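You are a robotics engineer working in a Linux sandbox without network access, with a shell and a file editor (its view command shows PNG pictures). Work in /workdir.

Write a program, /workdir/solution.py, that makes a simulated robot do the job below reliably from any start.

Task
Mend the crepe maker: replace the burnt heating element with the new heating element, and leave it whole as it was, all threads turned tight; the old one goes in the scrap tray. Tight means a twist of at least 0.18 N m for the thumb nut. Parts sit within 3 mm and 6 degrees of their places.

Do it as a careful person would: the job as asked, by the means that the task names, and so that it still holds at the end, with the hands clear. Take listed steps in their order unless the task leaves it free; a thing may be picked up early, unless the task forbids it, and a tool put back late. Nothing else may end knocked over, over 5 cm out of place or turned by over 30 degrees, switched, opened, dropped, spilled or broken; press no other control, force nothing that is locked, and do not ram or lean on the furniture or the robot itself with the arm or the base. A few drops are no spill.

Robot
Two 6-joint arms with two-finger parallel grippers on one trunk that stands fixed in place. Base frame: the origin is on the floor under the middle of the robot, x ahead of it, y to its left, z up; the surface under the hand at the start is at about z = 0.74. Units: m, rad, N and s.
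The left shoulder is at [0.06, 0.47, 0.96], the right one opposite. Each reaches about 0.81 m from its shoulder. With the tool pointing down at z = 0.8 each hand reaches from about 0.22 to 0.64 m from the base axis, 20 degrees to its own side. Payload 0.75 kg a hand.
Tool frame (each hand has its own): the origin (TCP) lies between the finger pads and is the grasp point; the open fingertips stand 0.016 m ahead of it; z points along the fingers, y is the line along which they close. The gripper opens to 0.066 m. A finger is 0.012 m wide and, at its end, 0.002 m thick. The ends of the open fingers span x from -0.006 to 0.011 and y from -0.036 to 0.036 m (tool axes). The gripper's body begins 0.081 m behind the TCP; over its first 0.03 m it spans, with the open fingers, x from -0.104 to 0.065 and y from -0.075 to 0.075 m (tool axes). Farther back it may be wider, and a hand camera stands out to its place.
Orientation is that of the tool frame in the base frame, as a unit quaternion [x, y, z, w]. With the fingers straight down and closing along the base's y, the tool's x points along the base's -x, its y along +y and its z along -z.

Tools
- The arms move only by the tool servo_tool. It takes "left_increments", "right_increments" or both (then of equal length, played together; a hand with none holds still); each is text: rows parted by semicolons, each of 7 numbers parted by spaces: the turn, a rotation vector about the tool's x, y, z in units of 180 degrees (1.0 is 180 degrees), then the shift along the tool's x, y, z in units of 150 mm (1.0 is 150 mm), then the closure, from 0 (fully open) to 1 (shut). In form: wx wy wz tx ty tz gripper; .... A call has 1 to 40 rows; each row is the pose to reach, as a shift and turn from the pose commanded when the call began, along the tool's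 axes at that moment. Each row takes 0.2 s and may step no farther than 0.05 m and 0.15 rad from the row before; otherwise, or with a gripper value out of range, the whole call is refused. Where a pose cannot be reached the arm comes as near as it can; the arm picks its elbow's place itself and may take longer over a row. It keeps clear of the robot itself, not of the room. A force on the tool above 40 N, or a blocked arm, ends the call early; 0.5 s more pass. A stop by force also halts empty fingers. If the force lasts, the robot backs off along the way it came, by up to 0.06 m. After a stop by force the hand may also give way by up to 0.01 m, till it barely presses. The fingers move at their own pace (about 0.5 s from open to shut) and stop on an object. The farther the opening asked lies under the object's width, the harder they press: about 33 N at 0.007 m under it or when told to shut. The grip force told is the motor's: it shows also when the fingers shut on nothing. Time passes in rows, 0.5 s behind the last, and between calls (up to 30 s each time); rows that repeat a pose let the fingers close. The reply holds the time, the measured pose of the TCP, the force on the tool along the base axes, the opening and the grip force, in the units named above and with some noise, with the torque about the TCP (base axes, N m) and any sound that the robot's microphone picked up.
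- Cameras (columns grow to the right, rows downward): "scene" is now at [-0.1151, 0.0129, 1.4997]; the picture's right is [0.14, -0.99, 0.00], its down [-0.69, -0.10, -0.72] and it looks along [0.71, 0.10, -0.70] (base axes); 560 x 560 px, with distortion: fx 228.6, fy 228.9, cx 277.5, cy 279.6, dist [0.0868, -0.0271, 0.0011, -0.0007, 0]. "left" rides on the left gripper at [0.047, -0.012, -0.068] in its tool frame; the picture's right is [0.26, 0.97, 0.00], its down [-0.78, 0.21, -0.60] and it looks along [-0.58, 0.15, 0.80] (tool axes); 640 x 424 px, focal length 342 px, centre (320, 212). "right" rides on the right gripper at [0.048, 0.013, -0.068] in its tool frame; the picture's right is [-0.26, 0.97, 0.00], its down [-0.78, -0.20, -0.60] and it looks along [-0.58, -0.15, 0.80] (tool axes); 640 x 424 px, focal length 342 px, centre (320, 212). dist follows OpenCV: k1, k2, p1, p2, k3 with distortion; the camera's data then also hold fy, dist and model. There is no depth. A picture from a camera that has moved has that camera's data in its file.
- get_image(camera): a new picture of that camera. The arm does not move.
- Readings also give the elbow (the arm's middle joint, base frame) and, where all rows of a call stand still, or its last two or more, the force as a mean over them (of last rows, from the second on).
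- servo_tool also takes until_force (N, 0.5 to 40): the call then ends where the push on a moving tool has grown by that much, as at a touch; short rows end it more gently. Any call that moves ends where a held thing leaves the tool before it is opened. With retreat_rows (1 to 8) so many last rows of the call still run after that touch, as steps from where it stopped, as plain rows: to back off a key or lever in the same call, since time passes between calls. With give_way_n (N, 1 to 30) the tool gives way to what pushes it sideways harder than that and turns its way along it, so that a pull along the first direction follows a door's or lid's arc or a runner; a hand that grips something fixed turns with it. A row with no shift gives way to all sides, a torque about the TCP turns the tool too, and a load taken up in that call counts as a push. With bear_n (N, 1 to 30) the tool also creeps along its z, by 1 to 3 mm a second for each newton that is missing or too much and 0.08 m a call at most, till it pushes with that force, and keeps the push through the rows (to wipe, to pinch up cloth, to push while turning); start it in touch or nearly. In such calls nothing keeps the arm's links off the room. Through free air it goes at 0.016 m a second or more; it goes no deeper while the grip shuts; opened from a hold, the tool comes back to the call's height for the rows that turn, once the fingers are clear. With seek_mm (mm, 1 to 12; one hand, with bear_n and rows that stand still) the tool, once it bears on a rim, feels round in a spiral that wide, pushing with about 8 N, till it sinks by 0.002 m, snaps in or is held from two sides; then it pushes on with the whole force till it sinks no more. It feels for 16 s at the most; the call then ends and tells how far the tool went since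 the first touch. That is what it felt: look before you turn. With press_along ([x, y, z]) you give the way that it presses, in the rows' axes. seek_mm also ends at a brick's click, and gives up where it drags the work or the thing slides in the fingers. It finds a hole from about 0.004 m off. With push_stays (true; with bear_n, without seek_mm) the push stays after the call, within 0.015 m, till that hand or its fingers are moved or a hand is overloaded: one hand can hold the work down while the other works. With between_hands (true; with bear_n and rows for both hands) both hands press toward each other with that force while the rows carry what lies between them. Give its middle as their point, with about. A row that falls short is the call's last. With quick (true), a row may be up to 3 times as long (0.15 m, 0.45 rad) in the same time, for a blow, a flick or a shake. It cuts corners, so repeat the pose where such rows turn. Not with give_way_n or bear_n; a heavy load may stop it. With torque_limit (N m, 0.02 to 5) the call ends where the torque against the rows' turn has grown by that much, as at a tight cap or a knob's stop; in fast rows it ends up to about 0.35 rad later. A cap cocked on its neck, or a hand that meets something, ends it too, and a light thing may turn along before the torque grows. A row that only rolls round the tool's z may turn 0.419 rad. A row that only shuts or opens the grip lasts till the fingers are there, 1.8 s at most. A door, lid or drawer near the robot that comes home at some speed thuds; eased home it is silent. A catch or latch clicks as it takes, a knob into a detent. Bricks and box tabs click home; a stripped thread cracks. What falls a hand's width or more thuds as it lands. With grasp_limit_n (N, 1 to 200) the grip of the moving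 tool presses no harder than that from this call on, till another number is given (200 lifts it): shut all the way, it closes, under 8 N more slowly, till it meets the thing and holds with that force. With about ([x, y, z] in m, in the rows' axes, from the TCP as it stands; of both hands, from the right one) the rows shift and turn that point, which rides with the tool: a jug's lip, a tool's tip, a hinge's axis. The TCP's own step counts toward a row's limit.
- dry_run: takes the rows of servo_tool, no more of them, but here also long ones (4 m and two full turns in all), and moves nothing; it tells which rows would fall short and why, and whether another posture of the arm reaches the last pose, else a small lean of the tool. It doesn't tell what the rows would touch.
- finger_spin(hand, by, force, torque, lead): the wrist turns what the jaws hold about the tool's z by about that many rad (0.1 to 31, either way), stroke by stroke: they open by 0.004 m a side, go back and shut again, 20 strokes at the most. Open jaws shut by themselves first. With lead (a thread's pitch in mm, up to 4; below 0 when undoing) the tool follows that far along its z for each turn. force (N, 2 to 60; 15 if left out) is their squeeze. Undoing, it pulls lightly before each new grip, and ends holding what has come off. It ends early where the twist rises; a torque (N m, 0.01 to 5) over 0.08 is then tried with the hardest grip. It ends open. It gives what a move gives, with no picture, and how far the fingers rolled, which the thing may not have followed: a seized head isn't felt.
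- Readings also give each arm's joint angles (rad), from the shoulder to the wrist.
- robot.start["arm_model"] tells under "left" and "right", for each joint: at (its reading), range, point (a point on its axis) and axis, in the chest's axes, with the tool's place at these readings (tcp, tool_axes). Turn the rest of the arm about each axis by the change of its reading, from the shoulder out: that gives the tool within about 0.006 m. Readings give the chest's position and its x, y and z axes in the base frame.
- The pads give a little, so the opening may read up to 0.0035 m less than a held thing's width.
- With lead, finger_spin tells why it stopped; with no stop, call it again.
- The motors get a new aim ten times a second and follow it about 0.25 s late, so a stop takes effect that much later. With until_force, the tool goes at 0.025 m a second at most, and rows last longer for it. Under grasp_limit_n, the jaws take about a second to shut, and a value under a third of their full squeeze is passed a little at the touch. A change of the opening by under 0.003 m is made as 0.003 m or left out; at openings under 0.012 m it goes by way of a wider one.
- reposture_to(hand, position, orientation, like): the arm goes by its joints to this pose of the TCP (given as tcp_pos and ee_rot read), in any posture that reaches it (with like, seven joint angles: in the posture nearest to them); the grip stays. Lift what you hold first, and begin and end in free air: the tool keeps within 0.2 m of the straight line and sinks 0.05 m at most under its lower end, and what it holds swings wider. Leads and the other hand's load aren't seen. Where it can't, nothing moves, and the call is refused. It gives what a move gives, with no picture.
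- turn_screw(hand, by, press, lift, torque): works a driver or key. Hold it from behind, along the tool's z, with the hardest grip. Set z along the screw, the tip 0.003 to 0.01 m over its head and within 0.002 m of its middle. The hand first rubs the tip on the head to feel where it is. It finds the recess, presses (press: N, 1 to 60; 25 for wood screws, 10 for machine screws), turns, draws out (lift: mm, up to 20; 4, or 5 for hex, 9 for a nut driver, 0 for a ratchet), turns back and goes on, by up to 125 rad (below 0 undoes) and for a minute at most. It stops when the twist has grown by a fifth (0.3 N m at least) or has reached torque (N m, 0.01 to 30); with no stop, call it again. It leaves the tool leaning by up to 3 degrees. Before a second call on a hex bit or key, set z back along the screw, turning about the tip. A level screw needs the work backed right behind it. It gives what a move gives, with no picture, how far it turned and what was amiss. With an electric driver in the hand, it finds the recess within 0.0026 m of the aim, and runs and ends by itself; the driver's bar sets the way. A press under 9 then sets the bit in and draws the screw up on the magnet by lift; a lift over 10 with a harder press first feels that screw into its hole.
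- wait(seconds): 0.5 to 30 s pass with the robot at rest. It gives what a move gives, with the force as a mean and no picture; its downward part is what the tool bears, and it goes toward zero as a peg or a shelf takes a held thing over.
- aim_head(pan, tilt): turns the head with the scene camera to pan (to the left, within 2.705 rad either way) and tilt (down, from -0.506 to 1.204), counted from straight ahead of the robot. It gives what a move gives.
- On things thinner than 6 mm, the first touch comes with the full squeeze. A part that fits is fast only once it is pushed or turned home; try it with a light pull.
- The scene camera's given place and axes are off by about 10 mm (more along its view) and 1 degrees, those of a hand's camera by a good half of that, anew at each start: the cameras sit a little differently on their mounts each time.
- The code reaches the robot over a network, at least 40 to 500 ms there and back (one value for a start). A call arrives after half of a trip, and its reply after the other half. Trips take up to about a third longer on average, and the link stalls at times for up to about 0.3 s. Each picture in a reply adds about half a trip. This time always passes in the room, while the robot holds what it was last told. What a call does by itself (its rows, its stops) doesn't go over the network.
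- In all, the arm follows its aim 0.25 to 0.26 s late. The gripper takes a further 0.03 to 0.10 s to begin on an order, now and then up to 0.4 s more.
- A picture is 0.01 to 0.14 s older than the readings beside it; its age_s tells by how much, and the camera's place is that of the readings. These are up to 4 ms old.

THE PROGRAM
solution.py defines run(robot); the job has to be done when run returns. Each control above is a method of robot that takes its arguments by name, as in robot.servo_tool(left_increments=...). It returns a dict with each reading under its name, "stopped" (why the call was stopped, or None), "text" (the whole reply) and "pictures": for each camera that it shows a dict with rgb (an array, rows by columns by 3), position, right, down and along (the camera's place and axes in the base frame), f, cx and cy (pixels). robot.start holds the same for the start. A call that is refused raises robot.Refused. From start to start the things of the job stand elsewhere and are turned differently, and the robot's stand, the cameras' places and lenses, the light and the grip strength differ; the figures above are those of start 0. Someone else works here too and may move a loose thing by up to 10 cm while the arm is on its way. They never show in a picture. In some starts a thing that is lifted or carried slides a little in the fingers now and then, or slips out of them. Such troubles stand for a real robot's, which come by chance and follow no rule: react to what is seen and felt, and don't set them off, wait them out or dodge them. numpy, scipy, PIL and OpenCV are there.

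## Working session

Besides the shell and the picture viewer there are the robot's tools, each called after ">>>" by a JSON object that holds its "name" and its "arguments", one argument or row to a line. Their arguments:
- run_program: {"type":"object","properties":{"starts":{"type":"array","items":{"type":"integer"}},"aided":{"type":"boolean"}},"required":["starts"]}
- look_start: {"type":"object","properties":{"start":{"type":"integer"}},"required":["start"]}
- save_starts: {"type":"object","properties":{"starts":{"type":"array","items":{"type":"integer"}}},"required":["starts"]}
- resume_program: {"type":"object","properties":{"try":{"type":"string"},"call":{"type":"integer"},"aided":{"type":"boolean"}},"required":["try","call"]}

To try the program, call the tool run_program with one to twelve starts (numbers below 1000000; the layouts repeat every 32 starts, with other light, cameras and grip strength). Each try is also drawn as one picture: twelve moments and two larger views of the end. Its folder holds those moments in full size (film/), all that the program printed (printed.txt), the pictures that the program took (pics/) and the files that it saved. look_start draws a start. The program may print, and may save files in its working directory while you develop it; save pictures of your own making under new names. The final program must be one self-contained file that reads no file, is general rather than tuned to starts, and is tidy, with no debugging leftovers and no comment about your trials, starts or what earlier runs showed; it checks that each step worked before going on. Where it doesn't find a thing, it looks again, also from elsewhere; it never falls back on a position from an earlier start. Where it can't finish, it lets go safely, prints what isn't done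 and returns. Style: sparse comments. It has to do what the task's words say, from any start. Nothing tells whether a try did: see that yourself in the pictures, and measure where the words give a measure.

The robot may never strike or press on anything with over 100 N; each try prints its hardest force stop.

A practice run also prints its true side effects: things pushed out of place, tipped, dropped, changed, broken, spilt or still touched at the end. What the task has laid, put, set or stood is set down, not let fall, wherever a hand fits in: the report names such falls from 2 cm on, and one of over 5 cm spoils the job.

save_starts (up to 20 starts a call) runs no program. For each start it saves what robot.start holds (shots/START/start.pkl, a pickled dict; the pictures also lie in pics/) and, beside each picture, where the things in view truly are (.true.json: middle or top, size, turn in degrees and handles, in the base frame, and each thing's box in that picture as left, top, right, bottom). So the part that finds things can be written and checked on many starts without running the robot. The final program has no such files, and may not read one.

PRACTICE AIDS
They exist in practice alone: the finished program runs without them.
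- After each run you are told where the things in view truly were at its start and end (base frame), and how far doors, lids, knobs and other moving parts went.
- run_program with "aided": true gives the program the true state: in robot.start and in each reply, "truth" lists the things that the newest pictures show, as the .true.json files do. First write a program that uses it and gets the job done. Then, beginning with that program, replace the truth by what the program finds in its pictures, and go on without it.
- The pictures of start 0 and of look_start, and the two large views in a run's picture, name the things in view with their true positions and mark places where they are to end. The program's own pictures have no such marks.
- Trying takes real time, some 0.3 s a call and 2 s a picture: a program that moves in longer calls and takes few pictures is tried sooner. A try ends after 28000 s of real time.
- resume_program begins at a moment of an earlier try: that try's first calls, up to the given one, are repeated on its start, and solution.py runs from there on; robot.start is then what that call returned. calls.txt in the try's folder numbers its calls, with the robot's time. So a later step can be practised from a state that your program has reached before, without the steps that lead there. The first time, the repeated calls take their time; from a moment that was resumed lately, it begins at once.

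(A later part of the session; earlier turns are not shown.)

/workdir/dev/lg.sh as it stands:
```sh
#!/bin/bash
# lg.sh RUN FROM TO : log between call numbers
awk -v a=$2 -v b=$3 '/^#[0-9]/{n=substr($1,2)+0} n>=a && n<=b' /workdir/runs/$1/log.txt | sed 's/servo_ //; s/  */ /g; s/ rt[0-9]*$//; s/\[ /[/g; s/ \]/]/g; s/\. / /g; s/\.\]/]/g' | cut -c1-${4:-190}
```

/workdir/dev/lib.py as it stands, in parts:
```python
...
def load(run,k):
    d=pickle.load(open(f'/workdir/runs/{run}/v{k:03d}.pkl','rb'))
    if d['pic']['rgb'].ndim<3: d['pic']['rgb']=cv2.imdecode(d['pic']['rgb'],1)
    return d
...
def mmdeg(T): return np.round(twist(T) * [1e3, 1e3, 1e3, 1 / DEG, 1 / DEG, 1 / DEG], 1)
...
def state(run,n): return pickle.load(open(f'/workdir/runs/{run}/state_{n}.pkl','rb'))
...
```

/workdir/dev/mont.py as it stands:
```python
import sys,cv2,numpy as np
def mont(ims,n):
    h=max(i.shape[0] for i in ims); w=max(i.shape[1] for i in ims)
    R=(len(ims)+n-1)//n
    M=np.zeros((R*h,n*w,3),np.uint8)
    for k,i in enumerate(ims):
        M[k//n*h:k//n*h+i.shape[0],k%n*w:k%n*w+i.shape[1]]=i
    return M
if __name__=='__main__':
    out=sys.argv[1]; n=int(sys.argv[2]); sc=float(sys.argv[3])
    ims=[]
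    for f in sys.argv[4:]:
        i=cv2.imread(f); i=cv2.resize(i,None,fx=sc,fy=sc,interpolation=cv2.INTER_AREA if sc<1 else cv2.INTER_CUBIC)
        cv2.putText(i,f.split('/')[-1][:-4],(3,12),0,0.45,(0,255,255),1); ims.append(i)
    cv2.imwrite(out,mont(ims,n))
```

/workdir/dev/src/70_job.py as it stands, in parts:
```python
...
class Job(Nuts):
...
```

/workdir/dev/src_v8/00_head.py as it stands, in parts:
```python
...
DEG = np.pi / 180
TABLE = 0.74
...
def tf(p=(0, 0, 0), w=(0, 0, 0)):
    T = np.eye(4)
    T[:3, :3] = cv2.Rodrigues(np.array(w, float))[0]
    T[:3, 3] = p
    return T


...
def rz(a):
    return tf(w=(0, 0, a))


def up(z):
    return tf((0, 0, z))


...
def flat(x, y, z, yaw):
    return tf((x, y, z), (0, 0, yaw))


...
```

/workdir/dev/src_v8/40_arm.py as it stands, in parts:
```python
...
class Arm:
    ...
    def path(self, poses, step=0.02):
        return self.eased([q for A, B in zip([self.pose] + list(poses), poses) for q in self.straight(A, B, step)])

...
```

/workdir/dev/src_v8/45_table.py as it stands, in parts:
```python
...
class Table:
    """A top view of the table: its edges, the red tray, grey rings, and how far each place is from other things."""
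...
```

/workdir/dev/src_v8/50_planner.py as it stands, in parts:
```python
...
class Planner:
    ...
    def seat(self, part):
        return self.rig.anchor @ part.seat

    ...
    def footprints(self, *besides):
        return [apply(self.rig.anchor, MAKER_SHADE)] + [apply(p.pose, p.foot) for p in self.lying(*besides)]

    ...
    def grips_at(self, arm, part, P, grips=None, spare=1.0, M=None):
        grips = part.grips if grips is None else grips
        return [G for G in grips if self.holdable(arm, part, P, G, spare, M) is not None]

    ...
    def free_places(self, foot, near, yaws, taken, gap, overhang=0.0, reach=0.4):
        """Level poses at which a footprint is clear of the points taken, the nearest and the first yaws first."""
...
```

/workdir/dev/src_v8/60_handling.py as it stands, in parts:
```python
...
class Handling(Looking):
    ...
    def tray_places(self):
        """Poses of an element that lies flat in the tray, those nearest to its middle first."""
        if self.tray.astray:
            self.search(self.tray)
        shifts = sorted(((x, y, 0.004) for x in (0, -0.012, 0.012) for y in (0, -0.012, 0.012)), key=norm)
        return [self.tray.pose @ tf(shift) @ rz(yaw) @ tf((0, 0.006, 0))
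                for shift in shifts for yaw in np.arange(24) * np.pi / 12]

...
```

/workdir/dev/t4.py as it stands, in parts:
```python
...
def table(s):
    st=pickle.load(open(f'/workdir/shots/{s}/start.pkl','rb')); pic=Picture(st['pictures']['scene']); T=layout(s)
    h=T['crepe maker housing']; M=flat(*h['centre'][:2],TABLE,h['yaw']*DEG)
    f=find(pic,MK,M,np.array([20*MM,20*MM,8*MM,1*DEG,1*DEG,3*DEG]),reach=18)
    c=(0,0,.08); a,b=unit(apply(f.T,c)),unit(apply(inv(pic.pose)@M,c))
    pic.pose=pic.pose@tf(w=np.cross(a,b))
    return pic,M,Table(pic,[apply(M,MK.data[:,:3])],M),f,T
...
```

```bash
cd /workdir/runs; ls -d 020_*; /workdir/dev/lg.sh 020_start210 20 135 200 | grep -v "pic \|^maker" | head -150
```

```text
020_start197
020_start199
020_start202
020_start203
020_start204
020_start206
020_start210
020_start211
020_start213
020_start218
020_start222
020_start223
#20 37.7 left=18 L[540.5 124.6 895.2] F[4.3, -3.5, 1.2] T[0.06, 0.06, 0.06] op 56.2/0
#22 40.0 left=5 L[547.9 122.3 856.3] F[-3.6, 2.7, 2.1] T[0.17, 0.03, 0.03] op 56.2/0
#23 40.9 left=1 L[549.8 121.4 854.9] F[-10.5, 6.7, -0.6] T[0.05, 0.06, 0.02] op 56.2/0
#24 41.8 left=1 L[548.4 120 855.2] F[-10.8, 7.4, -0.4] T[0.01, -0.09, 0.04] op 56.2/0
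#25 42.9 left=1 L[547.8 119.4 855.3] F[-12.0, 8.0, -1.4] T[-0.07, -0.33, 0.07] op 35.9/33
#26 47.0 left=17 L[361.2 96.6 855] F[18.9, -4.6, -0.7] T[0.2, -0.08, -0.39] op 36.3/33
#27 48.3 left=3 L[360.5 97.1 854.9] F[18.8, -11.7, -0.6] T[0.25, -0.15, -0.28] op 36.3/33
** tow left 1 169 [9 8 2] [18.8, -11.7, -0.6] 0.0363
#28 49.4 left=2 L[360.7 97.3 854.7] F[-1.3, 3.4, 0.7] T[-0.05, 0.45, -0.32] op 36.3/33
#29 50.5 left=1 L[361.7 97.3 854.9] F[-1.0, 2.5, -0.8] T[0.03, 0.08, -0.07] op 56.2/0
#30 52.2 left=5 L[361.3 107.2 897.3] F[-1.2, -0.2, -4.3] T[-0.11, -0.01, -0.04] op 56.2/0
#31 55.5 left=13 L[324.7 179.4 1033.1] F[0.1, 0.0, -3.5] T[-0.07, -0.07, -0.09] op 65.9/0
slide [361.6 228.4 739.9 0 0 -89.8] [385 235 740 -0 -0 -97]
#33 63.5 left=25 L[202 694.9 978.5] F[4.0, 4.6, 1.6] T[-0.09, -0.03, 0.08] op 65.9/0
table: maker 0.93 342 [4.2 13.2 0.4 0.9 -0.1 -1.2]
table [0.245 -0.63] [1.095 0.75] []
parks {'plate': [325.0, -335.0, -82.0], 'new element': [355.0, 505.0, 90.0], 'burnt element': [550.0, 445.0, 90.0], 'clamp bar': [430.0, 610.0, 0.0], 'left thumb nut': [340.0, 490.0, -90.0], 'right th
#35 73.4 right=39 R[295.7 17.5 987.2] F[-1.3, -5.6, -0.4] T[-0.12, 0.01, 0.02] op 65.9/0
#37 77.7 right=9 R[352.7 68.7 930.7] F[-7.4, -11.2, -0.9] T[0.02, -0.05, -0.03] op 65.9/0
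STATE 2 call 38 rt 301
#39 84.1 right=19 R[425.6 -363.1 957.5] F[7.8, 2.3, -0.6] T[0.05, -0.04, 0.05] op 65.9/0
seek new element 0.99 500 shown 1.00 gap -3.8 [458 -378 740] tilt 1
#41 94.4 right=10 R[435 -391.6 944.4] F[7.2, 1.3, 0.5] T[0.01, 0.03, -0.07] op 65.9/0
seek new element 0.73 405 shown 1.00 gap 0.6 [455 -379 746] tilt 1
found new element [455.5 -378.9 741.9 0 0 86.3]
parks {'plate': [325.0, -335.0, -82.0], 'new element': [355.0, 505.0, 90.0], 'burnt element': [550.0, 445.0, 90.0], 'clamp bar': [430.0, 610.0, 0.0], 'left thumb nut': [340.0, 490.0, -90.0], 'right th
#43 104.1 right=13 R[413.2 -136.4 974.3] F[-7.9, -6.2, -2.3] T[0.03, -0.04, 0.07] op 65.9/0
seek scrap tray 0.99 252 shown 0.72 gap -12.4 [483 -101 740] tilt 0
found scrap tray [483 -101.3 740 0 0 -1.8]
#45 112.7 right=17 R[533.5 -383.2 808.1] F[0.3, 0.3, 2.4] T[-0.02, 0.09, 0.08] op 55.0/0
spot new element 0.94 448 [0.8 -0.9 -4.2 0.1 -0 -0.7]
#47 114.9 right=4 R[532.6 -380.9 763.2] F[-0.6, -0.6, 3.1] T[0.01, 0.1, 0.04] op 55.0/0
#48 115.8 right=1 R[532.6 -381 761.5] F[-7.5, -0.4, 6.4] T[-0.18, 0.04, -0.02] op 55.0/0
#49 116.7 right=1 R[532.7 -381 761.5] F[-3.6, 2.4, 4.4] T[-0.17, 0.0, -0.11] op 55.0/0
#50 117.8 right=1 R[533.1 -383.6 761.7] F[-5.6, 0.9, 7.9] T[-0.59, 0.24, -0.23] op 39.8/33
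#51 119.1 right=3 R[532.9 -387.5 784.2] F[1.0, 0.3, -6.4] T[-0.05, -0.12, 0.02] op 39.8/33
load 0.97 392 18 [-0.5 0 -0.3 0.4 -0.2 0.6] tilt 1.1
#53 125.3 right=25 R[360 -385.4 785.1] F[0.5, 0.2, 2.0] T[-0.04, 0.12, -0.03] op 39.8/34
load 0.98 393 18 [0 0 -0.2 -0.4 0 -0.1] tilt 1.4
#55 127.4 right=4 R[352.7 -381.6 766] F[-1.0, -0.6, 2.1] T[-0.04, 0.11, 0.03] op 39.8/33
#56 128.5 right=1 R[352.7 -380.7 765.9] F[0.0, -0.1, 2.7] T[-0.07, 0.07, 0.0] op 57.7/0
#57 130.2 right=4 R[353.2 -381.2 802] F[-0.4, 1.0, -3.2] T[0.07, 0.0, -0.06] op 57.7/0
spot new element 0.95 465 [-2.7 -0.1 -3.2 0.1 0.1 0.2]
parks {'plate': [355.0, -335.0, -74.0], 'new element': [355.0, 505.0, 90.0], 'burnt element': [550.0, 445.0, 90.0], 'clamp bar': [430.0, 610.0, 0.0], 'left thumb nut': [340.0, 490.0, -90.0], 'right th
#59 137.3 right=13 R[352.2 -382.6 807] F[0.7, 0.5, 2.2] T[-0.05, 0.07, -0.03] op 54.6/0
spot new element 0.90 432 [0.1 0.4 -2.1 0.1 0.2 -0.1]
#61 139.8 right=6 R[353.3 -383.2 761] F[-2.0, -2.8, 7.7] T[0.06, 0.1, 0.02] op 55.0/1
#62 141.4 right=1 R[353.5 -383.6 761] F[-2.4, -2.0, 12.6] T[0.17, 0.31, 0.1] op 39.8/33
#63 143.1 right=5 R[353.4 -383.7 788.8] F[0.1, -0.4, -6.2] T[-0.04, -0.07, 0.0] op 39.8/33
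load 0.97 405 18 [0.5 2.8 0.5 -0 -0 -0] tilt 0.3
#65 147.1 right=14 R[359.4 -387.4 780.8] F[1.5, 0.1, 1.1] T[-0.1, 0.06, 0.04] op 39.8/33
load 0.96 398 18 [0 0 0 -0 -0 0] tilt 0.4
#67 149.0 right=3 R[355.3 -384.4 764.5] F[1.1, -0.6, 1.4] T[-0.06, 0.05, -0.03] op 39.8/32
#68 150.1 right=1 R[354.9 -384.3 764.2] F[2.1, 0.9, 2.9] T[0.01, 0.07, 0.0] op 57.7/0
#69 151.6 right=4 R[355.7 -383 801.2] F[0.2, -0.8, -4.7] T[0.03, -0.04, -0.03] op 57.7/0
spot new element 0.90 428 [-0.2 2.2 -3 0.2 0.1 0]
parks {'plate': [355.0, -335.0, -74.0], 'new element': [355.0, 505.0, 90.0], 'burnt element': [550.0, 445.0, 90.0], 'clamp bar': [430.0, 610.0, 0.0], 'left thumb nut': [340.0, 490.0, -90.0], 'right th
#71 158.4 right=13 R[353 -377.8 807.7] F[1.1, -0.1, 2.6] T[-0.06, 0.07, 0.1] op 54.6/0
spot new element 0.93 453 [0.3 0.2 -1.8 0.2 -0 0]
#73 160.7 right=5 R[354.9 -382 759.8] F[0.2, 0.4, 2.0] T[0.04, 0.04, 0.04] op 54.6/0
#74 161.6 right=1 R[355.7 -379.5 761.5] F[-1.1, -0.4, -4.9] T[0.06, -0.05, 0.03] op 54.6/0
#75 163.2 right=1 R[357.1 -378.8 762.7] F[-1.4, 0.1, -0.1] T[-0.09, -0.06, 0.06] op 39.8/33
#76 164.9 right=5 R[356.8 -378.1 790.7] F[-0.5, -0.4, -6.1] T[0.01, -0.05, -0.07] op 39.8/33
load 0.95 402 18 [1.6 4.3 1 0 -0.2 -0.1] tilt 0.3
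#78 168.8 right=13 R[358.7 -384.3 785] F[0.5, 0.9, 1.1] T[-0.1, 0.09, -0.05] op 39.8/33
load 0.96 409 18 [-0.1 0 0 0 -0.1 0] tilt 0.7
#80 170.8 right=4 R[356.5 -385.2 764.5] F[1.2, 0.0, 1.1] T[-0.11, 0.06, 0.14] op 39.8/33
#81 171.9 right=1 R[355.7 -385.5 764.1] F[0.4, 0.7, 1.2] T[-0.07, 0.04, -0.01] op 57.7/0
#82 173.4 right=4 R[357.2 -386.1 797.6] F[-0.2, -0.5, -3.9] T[0.06, -0.05, 0.02] op 57.7/0
spot new element 0.91 429 [1.1 0.2 -3 0.1 0.1 -0.1]
parks {'plate': [355.0, -335.0, -74.0], 'new element': [355.0, 505.0, 90.0], 'burnt element': [550.0, 445.0, 90.0], 'clamp bar': [430.0, 610.0, 0.0], 'left thumb nut': [340.0, 490.0, -90.0], 'right th
#84 180.2 right=13 R[354.2 -381.2 807.2] F[1.4, 0.2, 3.1] T[-0.03, 0.07, 0.01] op 54.6/0
spot new element 0.92 443 [-0.2 -0.1 -2 0.1 0.1 0.1]
#86 182.7 right=6 R[356.9 -383.9 761.3] F[0.7, 1.0, 3.2] T[-0.02, 0.13, 0.02] op 54.6/0
#87 184.3 right=1 R[356.2 -385.5 761.2] F[0.6, 0.2, 9.2] T[-0.12, -0.17, 0.01] op 39.8/34
#88 186.0 right=5 R[352.7 -386.2 791] F[-0.6, 0.3, -6.6] T[-0.04, -0.03, 0.03] op 39.8/33
load 0.98 408 18 [1.5 1.1 0.5 -0 -0.1 -1.2] tilt 0.5
#90 190.1 right=14 R[355.3 -387.5 779.4] F[-0.2, 0.9, 0.1] T[-0.04, 0.07, -0.04] op 39.8/33
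load 0.98 400 18 [0 0 -0 -0 -0 0] tilt 0.3
#92 191.9 right=3 R[357.8 -386.8 765.1] F[2.3, -0.4, 0.2] T[-0.11, 0.07, -0.05] op 39.8/33
#93 193.0 right=1 R[357.9 -386.9 764.9] F[0.4, 0.4, 2.5] T[0.05, 0.05, 0.01] op 57.7/0
#94 194.5 right=4 R[359 -386.4 800.7] F[-1.1, -0.6, -4.5] T[0.05, -0.07, -0.06] op 57.7/0
spot new element 0.91 431 [4.1 -0.3 -3.2 0.1 0 -0.3]
parks {'plate': [355.0, -335.0, -74.0], 'new element': [355.0, 505.0, 90.0], 'burnt element': [550.0, 445.0, 90.0], 'clamp bar': [430.0, 610.0, 0.0], 'left thumb nut': [340.0, 490.0, -90.0], 'right th
#96 201.4 right=13 R[359.9 -382.4 805.5] F[1.1, 0.0, 2.9] T[-0.02, 0.06, -0.04] op 54.6/0
spot new element 0.89 429 [-0.1 -0.1 -2 -0 0.1 0]
#98 203.9 right=6 R[359.4 -382.2 763] F[0.8, 0.0, 2.5] T[-0.07, 0.08, -0.03] op 54.6/0
#99 205.5 right=1 R[359 -382.4 762.6] F[3.0, -0.3, 3.6] T[0.06, 0.38, 0.08] op 39.8/33
#100 207.2 right=5 R[358 -381.8 792.6] F[-0.2, 0.1, -7.1] T[-0.11, -0.12, -0.03] op 39.8/33
load 0.96 388 18 [-0.2 0.1 0.4 0 -0.1 0.2] tilt 0.5
#102 211.1 right=13 R[359.1 -380.4 780.4] F[-0.4, 1.6, 1.1] T[-0.1, 0.07, -0.08] op 39.8/32
load 0.98 396 18 [-0.1 0 0 -0 -0.1 0.1] tilt 0.4
#104 212.9 right=3 R[356.4 -382 767.7] F[2.2, 0.9, 0.1] T[-0.08, 0.07, -0.09] op 39.8/33
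#105 214.0 right=1 R[356.5 -382.3 767.5] F[0.2, 0.6, 1.0] T[0.02, 0.1, 0.0] op 57.7/0
#106 215.5 right=4 R[358.2 -383.7 805.4] F[-1.1, 0.2, -4.5] T[0.01, -0.08, 0.03] op 57.7/0
spot new element 0.95 452 [0.9 -0.3 -3 0 0.1 0.2]
parks {'plate': [355.0, -335.0, -74.0], 'new element': [355.0, 505.0, 90.0], 'burnt element': [550.0, 445.0, 90.0], 'clamp bar': [430.0, 610.0, 0.0], 'left thumb nut': [340.0, 490.0, -90.0], 'right th
#108 222.4 right=13 R[355.5 -383.4 804.4] F[0.7, 1.8, 2.2] T[-0.05, 0.07, 0.05] op 54.6/0
spot new element 0.95 455 [-0.3 0 -1.8 0.2 0.1 -0]
#110 224.9 right=6 R[356.9 -385.2 761.3] F[1.1, -0.4, 3.6] T[0.02, 0.08, -0.1] op 54.6/0
#111 225.9 right=1 R[353.8 -385.1 761.2] F[3.2, -0.4, -5.2] T[0.0, -0.03, 0.13] op 54.6/0
#112 226.9 right=1 R[357.2 -382.8 762] F[4.6, 0.7, -2.8] T[0.02, 0.13, -0.06] op 55.0/1
#113 228.5 right=1 R[357.2 -382.2 763.2] F[0.5, -0.1, 1.2] T[-0.1, -0.07, 0.0] op 39.8/32
#114 230.2 right=5 R[357.1 -383.1 791.2] F[-0.4, -0.4, -6.6] T[-0.04, -0.05, 0.0] op 39.8/33
load 0.98 412 18 [2.8 3.2 1.6 0.5 -0.3 -1.3] tilt 0.3
#116 234.1 right=13 R[354.5 -384.2 782.2] F[-1.4, -0.1, 1.5] T[-0.06, 0.08, 0.04] op 39.8/33
load 0.98 413 18 [-0 0 0 0 -0 0] tilt 0.2
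#118 235.9 right=3 R[356.2 -384.5 766.5] F[0.1, 0.4, 1.3] T[-0.06, 0.08, 0.04] op 39.8/33
#119 237.0 right=1 R[356.1 -384.7 766.1] F[0.7, -0.2, 1.8] T[0.01, 0.03, 0.04] op 57.7/0
#120 238.5 right=4 R[357.4 -382.8 802.7] F[-0.5, -1.2, -5.0] T[0.03, -0.05, -0.01] op 57.7/0
spot new element 0.92 439 [0.8 0.2 -2.9 0.2 0.1 -0.3]
** !! lay the new element ready: the new element cannot be laid aside (call 121)
#122 240.3 left=2 right=2 L[199.7 693 978.8] F[-1.6, -4.6, -1.8] T[0.08, 0.02, 0.04] op 65.9/0 R[357.9 -381.9 803.1] F[2.7, 0.7, -1.1] T[-0.01, -0.01, -0.02] op 57.7/0
#123 242.8 right=9 R[355.8 -382.8 930] F[0.8, -0.4, -3.1] T[0.02, -0.05, -0.04] op 57.7/0
parks {'plate': [355.0, -335.0, -74.0], 'new element': [355.0, 505.0, 90.0], 'burnt element': [550.0, 445.0, 90.0], 'clamp bar': [430.0, 610.0, 0.0], 'left thumb nut': [340.0, 490.0, -90.0], 'right th
#124 248.4 right=9 R[355 -384 804.8] F[1.0, -0.3, 3.3] T[-0.08, 0.05, 0.04] op 54.6/0
spot new element 0.95 450 [0.2 0.1 -2 0.1 0.1 -0.2]
#126 250.9 right=6 R[354.8 -383.1 763.3] F[-0.5, -0.2, 3.4] T[0.01, 0.08, -0.06] op 54.6/0
#127 252.5 right=1 R[354.8 -383.3 763.1] F[-3.0, -1.5, 3.1] T[0.26, -0.21, 0.11] op 39.8/33
#128 254.2 right=5 R[355.7 -383.2 791.1] F[-0.5, -1.1, -6.0] T[0.05, -0.07, 0.03] op 39.8/33
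load 0.98 402 18 [-1 0.1 0.8 0.1 -0 -0.1] tilt 0.5
#130 257.1 right=13 R[353.2 -383.5 926.6] F[-0.3, -0.5, -0.7] T[0.09, -0.02, 0.04] op 0.0/25 stopped in row 5 (right hand): the held thing left the tool; the commanded pose is now the measured one sto
** !! lay the new element ready: the new element has slipped out of the fingers (call 130)
#131 258.2 left=2 right=2 L[199.9 693.7 980.2] F[0.7, -0.8, -1.0] T[0.13, -0.01, 0.01] op 65.9/0 R[353.2 -383.5 926.6] F[-0.1, -0.1, -0.9] T[0.08, -0.04, 0.04] op 0.0/25
#132 262.1 right=16 R[318.4 -304.3 962.6] F[-4.9, -2.9, -0.8] T[0.05, -0.02, -0.07] op 65.9/0
seek new element 0.96 496 shown 1.00 gap -3.5 [350 -310 739] tilt 1
#134 272.4 right=8 R[330.9 -329.3 945.4] F[4.3, 3.3, 0.0] T[0.02, 0.04, -0.07] op 65.9/0
seek new element 0.96 545 shown 1.00 gap -3.7 [350 -309 740] tilt 1
found new element [349.5 -308.6 739.5 0 0 0]
parks {'plate': [355.0, -335.0, -74.0], 'new element': [355.0, 505.0, 90.0], 'burnt element': [550.0, 445.0, 90.0], 'clamp bar': [430.0, 610.0, 0.0], 'left thumb nut': [340.0, 490.0, -90.0], 'right th
```

View /workdir/runs/020_start210/film.png

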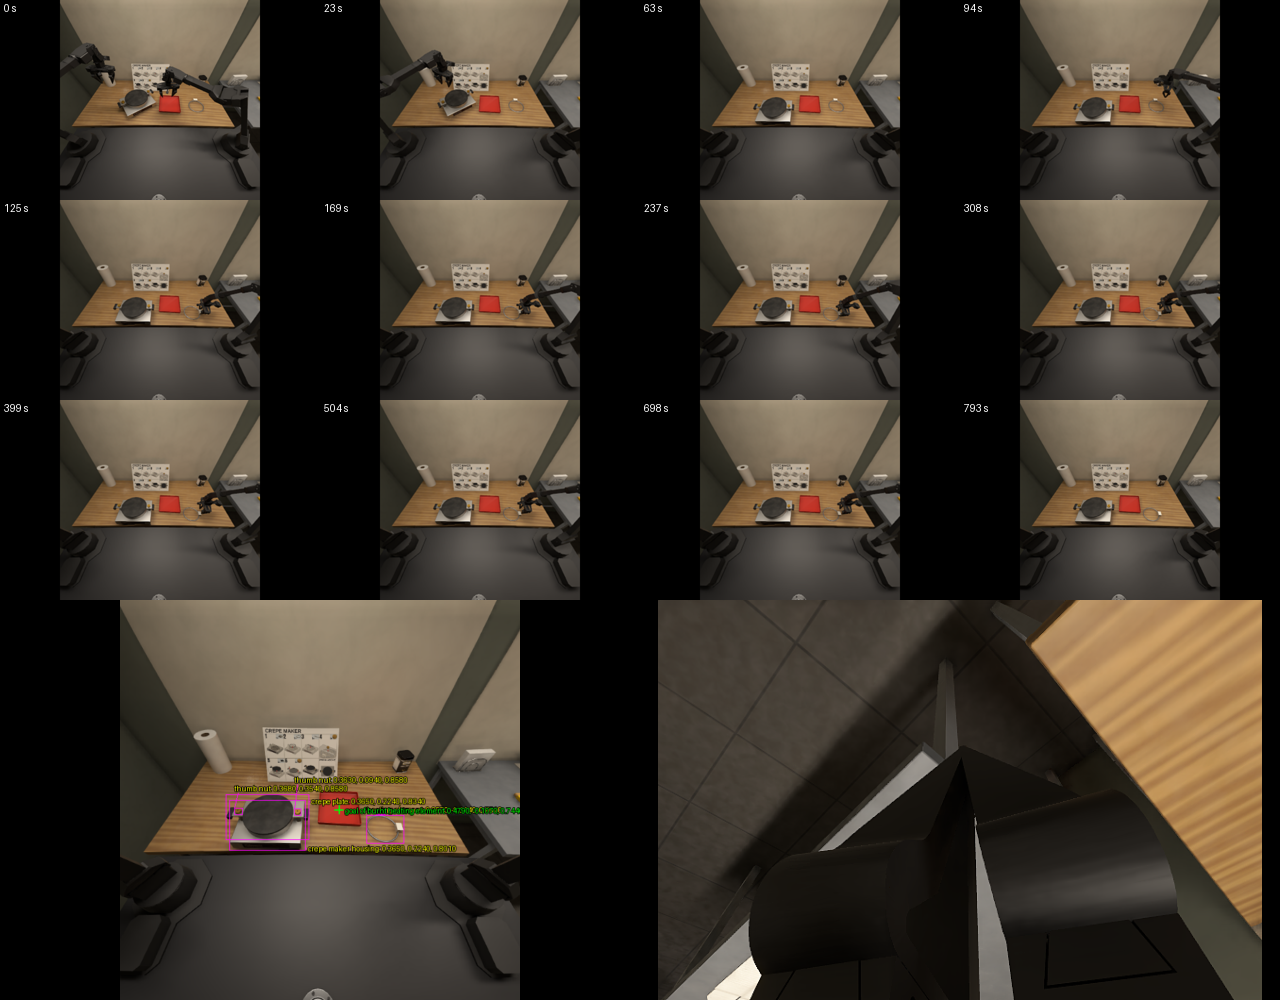

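```bash
cd /workdir/dev; cat t12.py | head -30; for r in 017_start82 018_start114; do echo == $r; awk '/^STATE 2 /,/^STATE 3 /' /workdir/runs/$r/log.txt | grep -v "pic \|^maker\|^load" | sed 's/servo_ //; s/  */ /g; s/ rt[0-9]*$//' | cut -c1-130 | awk 'NR<60' | grep -E "found|spot|parks|op 39|op 25|!!" | head -24;  grep "^slide" /workdir/runs/$r/log.txt | head -4; done
```

```text
from lib import *
import lib, builtins
class R: start=pickle.load(open('/workdir/shots/0/start.pkl','rb'))
def jobat(run,n,pic):
    job=Job(R); st=state(run,n); job.rig.anchor=pic.d['anchor']
    for p in job.parts:
        o=st['parts'].get(p.name,{}); p.pose=o.get('pose'); p.fitted=o.get('fitted',p.fitted)
    return job
def test(run,n,k,name,size=0.13,verbose=True):
    pic=handpic(run,k); job=jobat(run,n,pic); part=next(p for p in job.parts if name in p.name); part.fitted=False
    near=pic.on_level(np.array([320,212-85.]),TABLE)
    if verbose: lib.log=lambda *a:print('   ',*a)
    t=time.time(); P=job.recognise(pic,part,near,size)
    print(run,k,name,None if P is None else (np.round(apply(P,part.middle)*1e3),round(np.degrees(tilt_of(P)))),'%.1fs'%(time.time()-t))
    return draw(pic,[] if P is None else [(part.shape,inv(pic.pose)@P,(0,0,255))],0.8,'%s %d'%(run,k))
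if __name__=='__main__':
    print(state('015_start34',11)['parts'].keys(), state('015_start34',11)['parts']['clamp bar'].keys())
    ims=[test('015_start34',11,k,'inner') for k in (106,108,109,110)]+[test('015_start48',10,k,'bar') for k in (93,96,97,94)]+[test('015_start53',3,k,'left') for k in (35,37,38,39)]
    cv2.imwrite('/workdir/pics/a.png',mont(ims,3))
== 017_start82
found new element [ 459.4 -378.2 737. 0. 0. 85.8]
parks {'plate': [340.0, -335.0, -74.0], 'new element': [370.0, 520.0, 90.0], 'burnt element': [565.0, 475.0, 0.0], 'clamp bar': [4
#41 99.8 right=20 R[ 535.5 -373.4 806.3] F[0.8, -0.1, 2.5] T[0.04, 0.12, 0.07] op 39.9/0
spot new element 0.92 470 [ 0.5 2.4 0.1 0.1 0.1 -0.2]
#43 101.9 right=5 R[ 532.5 -384.2 764.4] F[1.1, 0.7, 3.2] T[0.04, 0.09, 0.04] op 39.9/0
#44 102.9 right=1 R[ 532.3 -384.4 764. ] F[-1.7, -0.2, 4.3] T[0.06, 0.08, 0.05] op 25.8/33
#45 104.1 right=3 R[ 529.4 -385.1 787.3] F[-0.2, 0.8, -5.5] T[0.0, -0.13, -0.06] op 25.8/33
#47 110.7 right=28 R[280.7 8.6 779.8] F[-0.7, -0.4, 1.3] T[-0.01, 0.08, 0.02] op 25.8/33
#49 112.2 right=2 R[286.1 8.5 769.8] F[-4.0, -8.8, 0.4] T[0.07, -0.02, -0.05] op 25.8/32
spot new element 0.92 472 [-3.4 0.8 -0.7 -0.9 -0.7 -0.6]
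parks {'plate': [340.0, -335.0, -74.0], 'new element': [370.0, 520.0, 90.0], 'burnt element': [565.0, 475.0, 0.0], 'clamp bar': [4
spot new element 0.92 421 [ 0.3 1.2 1.7 0.4 -0.3 -0.7]
spot new element 0.92 424 [-3.1 -1.3 1.1 0.4 -0.5 0.4]
#63 141.2 left=1 L[285.8 7. 768. ] F[-0.6, 3.3, 1.7] T[0.13, 0.0, 0.08] op 25.8/34
#64 142.4 left=3 L[283.7 8.4 789.3] F[-0.2, 0.2, -6.1] T[0.01, -0.05, 0.05] op 25.8/33
#66 150.8 left=36 L[445.7 512.9 775.4] F[-0.2, 0.4, 1.3] T[-0.06, -0.01, -0.03] op 25.8/33
#68 152.3 left=2 L[446.4 521.3 766.9] F[-6.1, -3.2, 2.4] T[-0.04, -0.03, -0.04] op 25.8/33
spot new element 0.94 435 [-0.8 -1.1 0. -0.6 -0.7 0.2]
slide [474.7 228.2 739.9  -0.   -0.  -56.2] [385. 235. 740.  -0.  -0. -97.]
slide [374.6 242.7 740.    0.    0.  -88.9] [385. 235. 740.  -0.  -0. -97.]
slide [372.  242.6 739.3  -0.2   0.3 -89.8] [474.7 228.2 739.9  -0.   -0.  -56.2]
slide [469.9 220.  739.4   0.1   0.  -55.4] [474.7 228.2 739.9  -0.   -0.  -56.2]
== 018_start114
found new element [ 457.8 -376.7 736.9 5. -5.8 87.3]
parks {'plate': [340.0, -335.0, -82.0], 'new element': [370.0, 520.0, 90.0], 'burnt element': [565.0, 460.0, 0.0], 'clamp bar': [4
found scrap tray [ 482.1 -100.8 729.5 0. 0. -1.7]
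spot new element 0.92 460 [-1.2 0.6 1.6 0.4 6.3 -2.5]
spot new element 0.91 460 [ 0.3 0.4 0.3 0.5 -0.7 0.1]
#48 114.8 right=1 R[ 532.2 -382.2 764.9] F[1.7, 1.9, 5.5] T[0.28, 0.45, 0.04] op 25.7/29
#49 116.1 right=3 R[ 529.3 -382.9 787.9] F[0.9, 0.7, -6.2] T[-0.02, -0.18, 0.01] op 25.7/29
#51 123.0 right=28 R[479. -18.6 776.4] F[0.1, 1.1, 2.1] T[0.02, 0.08, 0.01] op 25.7/30
spot new element 0.38 157 [ 0.5 5.1 7.3 -0.1 0.5 -0.1]
found new element [488.5 -97.9 741.4 0. 0. 179.4]
parks {'plate': [340.0, -335.0, -82.0], 'new element': [370.0, 520.0, 90.0], 'burnt element': [565.0, 460.0, 0.0], 'clamp bar': [4
spot new element 0.98 319 [ 3.5 2.3 2.9 -0. 0.3 -0.8]
spot new element 0.97 365 [ 0.7 -0.1 0.8 0.3 0.2 -0.2]
spot new element 0.97 371 [-0.2 0.7 0.7 0.3 0.2 -0. ]
#71 173.2 left=1 L[479. -24.9 770.7] F[-1.7, 3.0, 3.1] T[-0.3, 0.17, -0.17] op 25.7/29
#72 174.5 left=3 L[476.4 -21.1 788.8] F[9.7, -13.9, -6.0] T[-0.03, -0.06, -0.06] op 25.7/29
spot new element 0.96 476 [-3.3 -1.2 0.9 0.3 -0.3 -0.6]
slide [475.4 227.3 739.9  -0.   -0.1 -56.5] [385. 235. 740.  -0.  -0. -97.]
slide [370.7 241.2 740.    0.    0.  -90.5] [385. 235. 740.  -0.  -0. -97.]
slide [362.7 247.3 738.9  -0.2   0.3 -93. ] [475.4 227.3 739.9  -0.   -0.1 -56.5]
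slide [467.3 219.5 739.6  -0.    0.1 -56.4] [475.4 227.3 739.9  -0.   -0.1 -56.5]
```

```bash
cd /workdir/dev; cat > t30.py <<'EOF'
from lib import *
import lib
class R: start=pickle.load(open('/workdir/shots/0/start.pkl','rb'))
def jobfrom(run,n):
    job=Job(R); st=state(run,n); rig=job.rig
    vars(rig).update(st['rig']); job.home=st['home']; job.table=Table.__new__(Table); vars(job.table).update(st['table'])
    for p in job.parts: vars(p).update(st['parts'][p.name])
    return job
if __name__=='__main__':
  for trunk in (0.175,0.15,0.0):
    lib.TRUNK=trunk
    job=jobfrom('020_start210',2); new=job.new; job.tray.pose=flat(.483,-.1013,TABLE,-1.8*DEG); job.tray.astray=False
    for pose in (flat(.4555,-.3789,TABLE,86.3*DEG),flat(.355,-.31,TABLE,0)):
        new.pose=pose
        for spare in (1.0,0.3):
            wanted=[G for G in new.grips if job.grips_at(job.left,new,new.park,[G],spare)]
            usable=job.grips_at(job.right,new,new.pose,None,spare)
            idx=lambda L:[next(i for i,G in enumerate(new.grips) if G is H) for H in L]
            print('trunk',trunk,'spare',spare,'wanted',idx(wanted),'usable',idx(usable))
            yaws=np.array([-90,-120,180,-150,-60,150,-30,90,120,0])*DEG
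            places=list(job.free_places(new.foot,(job.table.low[0]+.13,-.06),yaws,job.footprints(new),.01+.01*spare,.02*(spare<.5),.25))
            n=len(places)
            if spare<.5: places+=job.tray_places()
            both=0
            for k,P in enumerate(places):
                t=job.grips_at(job.left,new,P,wanted,spare+.4)
                if t:
                    g=job.grips_at(job.right,new,P,None,spare+.2); both+=bool(g)
                    if g and both<6: print('   ',k>=n,mmdeg(P)[[0,1,5]],'left',idx(t),'right',idx(g))
            print('  places',n,'both',both)
EOF
python3 t30.py
```

```text
trunk 0.175 spare 1.0 wanted [0, 2, 3, 5, 7, 9, 11, 12, 14] usable [0, 1, 2, 3, 4, 5, 6, 7, 8, 9, 10, 11, 12, 13, 14, 15, 16]
  places 47 both 0
trunk 0.175 spare 0.3 wanted [0, 2, 3, 5, 7, 9, 11, 12, 14] usable [0, 1, 2, 3, 4, 5, 6, 7, 8, 9, 10, 11, 12, 13, 14, 15, 16]
  places 75 both 0
trunk 0.175 spare 1.0 wanted [0, 2, 3, 5, 7, 9, 11, 12, 14] usable [0, 1, 2, 3, 5, 7, 12, 14, 16, 17, 18]
  places 47 both 0
trunk 0.175 spare 0.3 wanted [0, 2, 3, 5, 7, 9, 11, 12, 14] usable [0, 1, 2, 3, 5, 7, 9, 11, 12, 14, 16, 17, 18]
  places 75 both 0
trunk 0.15 spare 1.0 wanted [0, 2, 3, 5, 7, 9, 11, 12, 14] usable [0, 1, 2, 3, 4, 5, 6, 7, 8, 9, 10, 11, 12, 13, 14, 15, 16]
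  places 47 both 0
trunk 0.15 spare 0.3 wanted [0, 2, 3, 5, 7, 9, 11, 12, 14] usable [0, 1, 2, 3, 4, 5, 6, 7, 8, 9, 10, 11, 12, 13, 14, 15, 16]
  places 75 both 0
trunk 0.15 spare 1.0 wanted [0, 2, 3, 5, 7, 9, 11, 12, 14] usable [0, 1, 2, 3, 5, 7, 12, 14, 16, 17, 18]
  places 47 both 0
trunk 0.15 spare 0.3 wanted [0, 2, 3, 5, 7, 9, 11, 12, 14] usable [0, 1, 2, 3, 5, 7, 9, 11, 12, 14, 16, 17, 18]
  places 75 both 0
trunk 0.0 spare 1.0 wanted [0, 2, 3, 5, 7, 9, 11, 12, 14] usable [0, 1, 2, 3, 4, 5, 6, 7, 8, 9, 10, 11, 12, 13, 14, 15, 16]
  places 47 both 0
trunk 0.0 spare 0.3 wanted [0, 2, 3, 5, 7, 9, 11, 12, 14] usable [0, 1, 2, 3, 4, 5, 6, 7, 8, 9, 10, 11, 12, 13, 14, 15, 16]
  places 75 both 0
trunk 0.0 spare 1.0 wanted [0, 2, 3, 5, 7, 9, 11, 12, 14] usable [0, 1, 2, 3, 5, 7, 12, 14, 16, 17, 18]
  places 47 both 0
trunk 0.0 spare 0.3 wanted [0, 2, 3, 5, 7, 9, 11, 12, 14] usable [0, 1, 2, 3, 5, 7, 9, 11, 12, 14, 16, 17, 18]
  places 75 both 0
```

```bash
cd /workdir/dev; cat > t31.py <<'EOF'
from t30 import *
idx=lambda new,L:[next(i for i,G in enumerate(new.grips) if G is H) for H in L]
for run in ['020_start210']+[os.path.basename(d) for d in sorted(glob.glob('/workdir/runs/020_*'))+sorted(glob.glob('/workdir/runs/019_*')) if '210' not in d]:
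    job=jobfrom(run,2); new=job.new
    top=job.seat(job.plate)@up(.0425); out=[]
    for shift in (0,.02,.035):
        n={.5:0,.8:0}; gs=set()
        for a in np.arange(-60,61,15)*DEG:
            P=top@rz(a)@tf((shift,0,0))
            for b in np.arange(-60,61,30)*DEG:
                Q=P@rz(np.pi/2+b)
                for s in n:
                    g=job.grips_at(job.right,new,Q,None,s)
                    if g and job.grips_at(job.left,new,Q,new.upright,1.0): n[s]+=1; gs|=set(idx(new,g))
        out.append((shift,n[.5],n[.8],sorted(gs)))
    print(run,mmdeg(job.rig.anchor)[[0,1,5]],out)
EOF
OMP_NUM_THREADS=1 python3 t31.py
```

```text
020_start210 [360.9 227.3 -90. ] [(0, 16, 16, [17, 18]), (0.02, 20, 13, [10, 11, 17, 18]), (0.035, 19, 15, [8, 9, 10, 11, 14, 15, 16, 17, 18])]
020_start197 [ 460.4  196.3 -130.1] [(0, 13, 9, [18]), (0.02, 14, 14, [17, 18]), (0.035, 11, 8, [11, 17, 18])]
020_start199 [446.6 231.4 -89.3] [(0, 4, 0, [18]), (0.02, 10, 8, [18]), (0.035, 8, 8, [17, 18])]
020_start202 [405.  221.5 -85.3] [(0, 11, 11, [18]), (0.02, 15, 15, [17, 18]), (0.035, 17, 14, [10, 11, 17, 18])]
020_start203 [424.4 243.3 -92.3] [(0, 0, 0, []), (0.02, 9, 7, [18]), (0.035, 9, 8, [17, 18])]
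020_start204 [403.8 174.4 -86.5] [(0, 32, 19, [10, 11, 14, 15, 17, 18]), (0.02, 32, 29, [8, 9, 10, 11, 14, 15, 16, 17, 18]), (0.035, 27, 26, [6, 7, 8, 9, 10, 11, 14, 15, 16, 17, 18])]
020_start206 [ 409.1  227.9 -104.8] [(0, 13, 13, [18]), (0.02, 13, 13, [17, 18]), (0.035, 10, 9, [17, 18])]
020_start211 [366.9 225.5 -95. ] [(0, 16, 16, [17, 18]), (0.02, 19, 16, [10, 11, 17, 18]), (0.035, 19, 15, [8, 9, 10, 11, 14, 15, 17, 18])]
020_start213 [454.2 221.  -96.2] [(0, 8, 0, [18]), (0.02, 12, 9, [18]), (0.035, 9, 9, [17, 18])]
020_start218 [ 408.6  174.1 -108.3] [(0, 28, 20, [10, 11, 17, 18]), (0.02, 34, 31, [8, 9, 10, 11, 14, 15, 16, 17, 18]), (0.035, 30, 28, [6, 7, 8, 9, 10, 11, 14, 15, 16, 17, 18])]
020_start222 [ 437.3  220.1 -111.9] [(0, 9, 9, [18]), (0.02, 14, 12, [17, 18]), (0.035, 8, 8, [17, 18])]
020_start223 [474.4 235.  -94.6] [(0, 0, 0, []), (0.02, 2, 0, [18]), (0.035, 6, 4, [18])]
019_start160 [ 401.   226.2 -101.3] [(0, 13, 13, [18]), (0.02, 16, 14, [17, 18]), (0.035, 12, 10, [10, 17, 18])]
019_start163 [ 411.5  221.6 -106.6] [(0, 13, 13, [18]), (0.02, 14, 14, [17, 18]), (0.035, 11, 10, [10, 17, 18])]
019_start164 [ 499.4  161.9 -120.9] [(0, 17, 13, [17, 18]), (0.02, 12, 12, [17, 18]), (0.035, 6, 6, [17, 18])]
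019_start166 [ 442.6  223.3 -104.7] [(0, 9, 4, [18]), (0.02, 10, 9, [18]), (0.035, 9, 7, [17, 18])]
019_start168 [ 413.2  238.  -100.9] [(0, 8, 4, [18]), (0.02, 10, 9, [18]), (0.035, 10, 8, [17, 18])]
019_start169 [399.4 234.  -97.2] [(0, 13, 8, [18]), (0.02, 13, 11, [17, 18]), (0.035, 10, 10, [17, 18])]
019_start173 [351.5 179.4 -86.3] [(0, 36, 35, [8, 9, 10, 11, 14, 15, 16, 17, 18]), (0.02, 35, 33, [6, 7, 8, 9, 10, 11, 14, 15, 16, 17, 18]), (0.035, 31, 27, [4, 5, 6, 7, 8, 9, 10, 11, 12, 14, 15, 16, 17, 18])]
019_start175 [425.9 239.7 -99.6] [(0, 4, 0, [18]), (0.02, 9, 8, [18]), (0.035, 8, 7, [17, 18])]
019_start177 [445.1 246.8 -93.2] [(0, 0, 0, []), (0.02, 5, 1, [18]), (0.035, 7, 5, [18])]
019_start180 [ 406.7  227.8 -107.6] [(0, 13, 9, [18]), (0.02, 14, 14, [17, 18]), (0.035, 10, 8, [17, 18])]
019_start183 [422.1 274.2 -96.1] [(0, 0, 0, []), (0.02, 0, 0, []), (0.035, 3, 0, [18])]
019_start184 [425.  233.  -98.7] [(0, 8, 4, [18]), (0.02, 9, 9, [18]), (0.035, 9, 9, [17, 18])]
```

```bash
cd /workdir/runs; for d in 020_*; do echo "== $d"; grep -h "^\*\* tow\|^slide" $d/log.txt | sed 's/  */ /g' | cut -c1-150; done
```

```text
== 020_start197
slide [ 449.1 191.6 738.3 -0.1 -0. -130.3] [ 449.9 180.1 740. 0. -0. -131.8]
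== 020_start199
slide [561.5 253.4 740. -0. -0. -53.1] [475. 235. 740. -0. -0. -97.]
** tow left 1 151 [16. 9. 3.] [3.0, 1.7, 0.4] 0.0362
slide [443.7 227.2 740. 0. 0. -90. ] [475. 235. 740. -0. -0. -97.]
slide [439.1 239.9 739.6 -0.1 0. -88.5] [561.5 253.4 740. -0. -0. -53.1]
** tow left 1 151 [-16. -24. 5.] [10.9, -5.3, -0.5] 0.0365
slide [557.7 269.3 739.6 0. -0. -44.3] [561.5 253.4 740. -0. -0. -53.1]
** tow left 1 151 [ 1. -3. 4.] [-5.1, 0.8, -4.4] 0.036
slide [556. 254. 739.6 0.1 0. -50.7] [561.5 253.4 740. -0. -0. -53.1]
== 020_start202
slide [486.1 56.1 740. -0. -0. -94. ] [385. 235. 740. -0. -0. -97.]
** tow right 1 151 [-63. 127. 1.] [7.4, 26.2, -1.2] 0.0374
slide [ 462.2 92.7 740. -0. 0. -102.1] [385. 235. 740. -0. -0. -97.]
** tow left -1 180 [7. 3. 2.] [-6.7, -17.4, -4.0] 0.0358
slide [404.8 222.3 740. 0. -0. -85.2] [385. 235. 740. -0. -0. -97.]
slide [404.4 219.2 740.5 -0.1 0.2 -85. ] [486.1 56.1 740. -0. -0. -94. ]
** tow left -1 180 [-7. -9. 2.] [-11.1, 22.8, -5.0] 0.0358
slide [ 465.1 69. 740.2 0.1 0. -105.9] [486.1 56.1 740. -0. -0. -94. ]
** tow right 1 174 [-35. 45. 3.] [-14.7, -21.0, -6.6] 0.039
slide [522. 10.7 740.1 -0. -0. -93.2] [486.1 56.1 740. -0. -0. -94. ]
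** tow right 1 174 [ 6. -2. 4.] [-3.1, 12.9, 0.8] 0.037
slide [ 503. 44.7 740.3 -0. -0.1 -102. ] [486.1 56.1 740. -0. -0. -94. ]
** tow left -1 180 [ 4. -8. 7.] [-1.5, 7.4, -1.9] 0.0349
slide [482.1 61. 740.3 0. 0.1 -93.8] [486.1 56.1 740. -0. -0. -94. ]
== 020_start203
slide [ 561.4 275.7 740. 0. 0. -103. ] [430. 235. 740. -0. -0. -97.]
** tow left -1 180 [ 6. -2. 3.] [-1.5, 8.4, -0.2] 0.036
slide [475. 236.8 739.6 0. -0. -74.6] [430. 235. 740. -0. -0. -97.]
** tow left 1 174 [9. 7. 3.] [15.9, -5.9, -4.3] 0.036
slide [414.4 228.6 739.8 -0. 0. -94.6] [430. 235. 740. -0. -0. -97.]
slide [407.2 253. 739. -0.1 0.3 -92.7] [ 561.4 275.7 740. 0. 0. -103. ]
** tow left -1 180 [ 2. 16. 3.] [-31.8, -5.8, -7.2] 0.0364
slide [ 505.5 281.6 739.2 0.1 0. -128.9] [ 561.4 275.7 740. 0. 0. -103. ]
** tow left 1 180 [-6. -7. 4.] [-0.5, -4.1, -3.3] 0.036
slide [ 575. 281.7 739.7 0.2 0.1 -106.4] [ 561.4 275.7 740. 0. 0. -103. ]
== 020_start204
slide [444.7 119. 740. 0. -0. -99. ] [385. 190. 740. -0. -0. -97.]
** tow left -1 180 [6. 9. 3.] [4.5, -22.6, -0.6] 0.0361
slide [405.3 176.7 739.6 0. -0. -86.3] [385. 190. 740. -0. -0. -97.]
slide [398.9 172.6 739.1 -0.1 0. -86.9] [444.7 119. 740. 0. -0. -99. ]
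** tow left -1 180 [ -7. -10. 1.] [-13.3, 20.2, -9.4] 0.037
slide [ 439.4 134.3 739.8 -0. -0. -105.4] [444.7 119. 740. 0. -0. -99. ]
== 020_start206
slide [477. 213.9 739.9 -0. -0. -83.7] [400. 235. 740. -0. -0. -97.]
** tow left 1 174 [8. 3. 5.] [9.6, -2.4, -7.4] 0.0359
slide [ 409.1 227.9 739.9 -0. 0. -104.7] [400. 235. 740. -0. -0. -97.]
slide [ 402.9 228.7 738.6 -0.3 0.2 -103.9] [477. 213.9 739.9 -0. -0. -83.7]
** tow left 1 174 [-9. -9. 3.] [0.6, -5.9, -1.5] 0.0366
slide [472.3 218.2 738.9 0. -0. -77.1] [477. 213.9 739.9 -0. -0. -83.7]
== 020_start210
slide [475.1 227.2 739.9 -0. -0. -56.8] [385. 235. 740. -0. -0. -97.]
** tow left 1 169 [9. 8. 2.] [18.8, -11.7, -0.6] 0.0363
slide [361.6 228.4 739.9 0. 0. -89.8] [385. 235. 740. -0. -0. -97.]
== 020_start211
slide [464.6 187.7 739.9 -0. -0. -63.1] [385. 235. 740. -0. -0. -97.]
** tow left 1 163 [11. 5. 2.] [6.0, -1.3, -7.0] 0.0367
slide [368.8 228.1 739.9 0. 0.1 -94.5] [385. 235. 740. -0. -0. -97.]
slide [362.9 225.7 739.4 -0. 0.1 -94.7] [464.6 187.7 739.9 -0. -0. -63.1]
** tow left 1 163 [-13. -14. 6.] [2.0, -3.9, -0.7] 0.0365
slide [464.2 202.3 739.7 0. 0. -58.4] [464.6 187.7 739.9 -0. -0. -63.1]
== 020_start213
slide [542.3 166.7 740. -0.1 -0. -66.2] [475. 235. 740. -0. -0. -97.]
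** tow left 1 146 [20. 13. 3.] [1.0, -11.9, -0.8] 0.0369
slide [453.6 220.4 740.1 0. 0.1 -96.3] [475. 235. 740. -0. -0. -97.]
slide [449.8 225.2 739.3 0. 0. -95.2] [542.3 166.7 740. -0.1 -0. -66.2]
** tow left -1 180 [-4. -3. 1.] [3.5, 14.5, -5.0] 0.036
slide [ 466.7 159.3 739.4 -0.1 -0.1 -102.6] [542.3 166.7 740. -0.1 -0. -66.2]
** tow left 1 146 [-10. -13. 3.] [-19.7, 6.2, -0.4] 0.036
slide [534.6 185.5 739.9 -0. 0. -80.7] [542.3 166.7 740. -0.1 -0. -66.2]
** tow left -1 180 [4. 0. 3.] [-2.9, 16.9, -6.3] 0.036
slide [523.2 163.4 739.8 -0. 0. -73.6] [542.3 166.7 740. -0.1 -0. -66.2]
** tow left 1 146 [-36. -45. 3.] [16.7, -3.0, -6.9] 0.036
slide [552.8 202.7 740.1 -0.1 -0. -59.3] [542.3 166.7 740. -0.1 -0. -66.2]
** tow left 1 146 [-19. -34. 5.] [7.2, -4.8, 0.9] 0.036
slide [550.9 196.3 739.9 -0. 0. -61.6] [542.3 166.7 740. -0.1 -0. -66.2]
** tow left -1 180 [13. 24. -1.] [-15.6, 4.9, -13.5] 0.0375
slide [549.1 158.4 740. 0. -0. -55.1] [542.3 166.7 740. -0.1 -0. -66.2]
== 020_start218
slide [501.4 117.5 740. -0.1 -0. -73.1] [400. 190. 740. -0. -0. -97.]
** tow left 1 146 [13. 4. 3.] [3.6, -4.1, 0.4] 0.037
slide [ 411.7 178.1 739.9 0.1 0. -107.7] [400. 190. 740. -0. -0. -97.]
slide [ 391.5 186.7 738.8 -0.2 -0. -107.3] [501.4 117.5 740. -0.1 -0. -73.1]
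** tow left 1 146 [-12. -17. 7.] [-30.7, 19.4, 0.0] 0.0367
slide [497.8 138.6 739.5 0.1 0. -66.9] [501.4 117.5 740. -0.1 -0. -73.1]
== 020_start222
slide [ 418.1 230.4 737.4 -0.2 0.4 -115.8] [ 435.2 217.6 739.9 0.1 0. -112.5]
== 020_start223
slide [ 566.9 294.2 740.1 -0. 0. -118.6] [475. 235. 740. -0. -0. -97.]
** tow left -1 180 [ 4. -9. 3.] [-1.2, 16.9, -2.3] 0.0364
slide [480.3 247.1 740. -0. -0. -92.5] [475. 235. 740. -0. -0. -97.]
slide [466.2 233.1 740.2 -0.1 -0.2 -94.2] [ 566.9 294.2 740.1 -0. 0. -118.6]
** tow left -1 180 [ 6. 18. 9.] [-36.1, -5.4, -5.4] 0.0335
slide [ 544.8 267.4 739.9 0. -0. -121.5] [ 566.9 294.2 740.1 -0. 0. -118.6]
** tow left 1 180 [-17. -29. 1.] [-0.5, 1.8, -12.6] 0.036
slide [ 582.4 318. 739.5 0.1 -0.1 -118.2] [ 566.9 294.2 740.1 -0. 0. -118.6]
```

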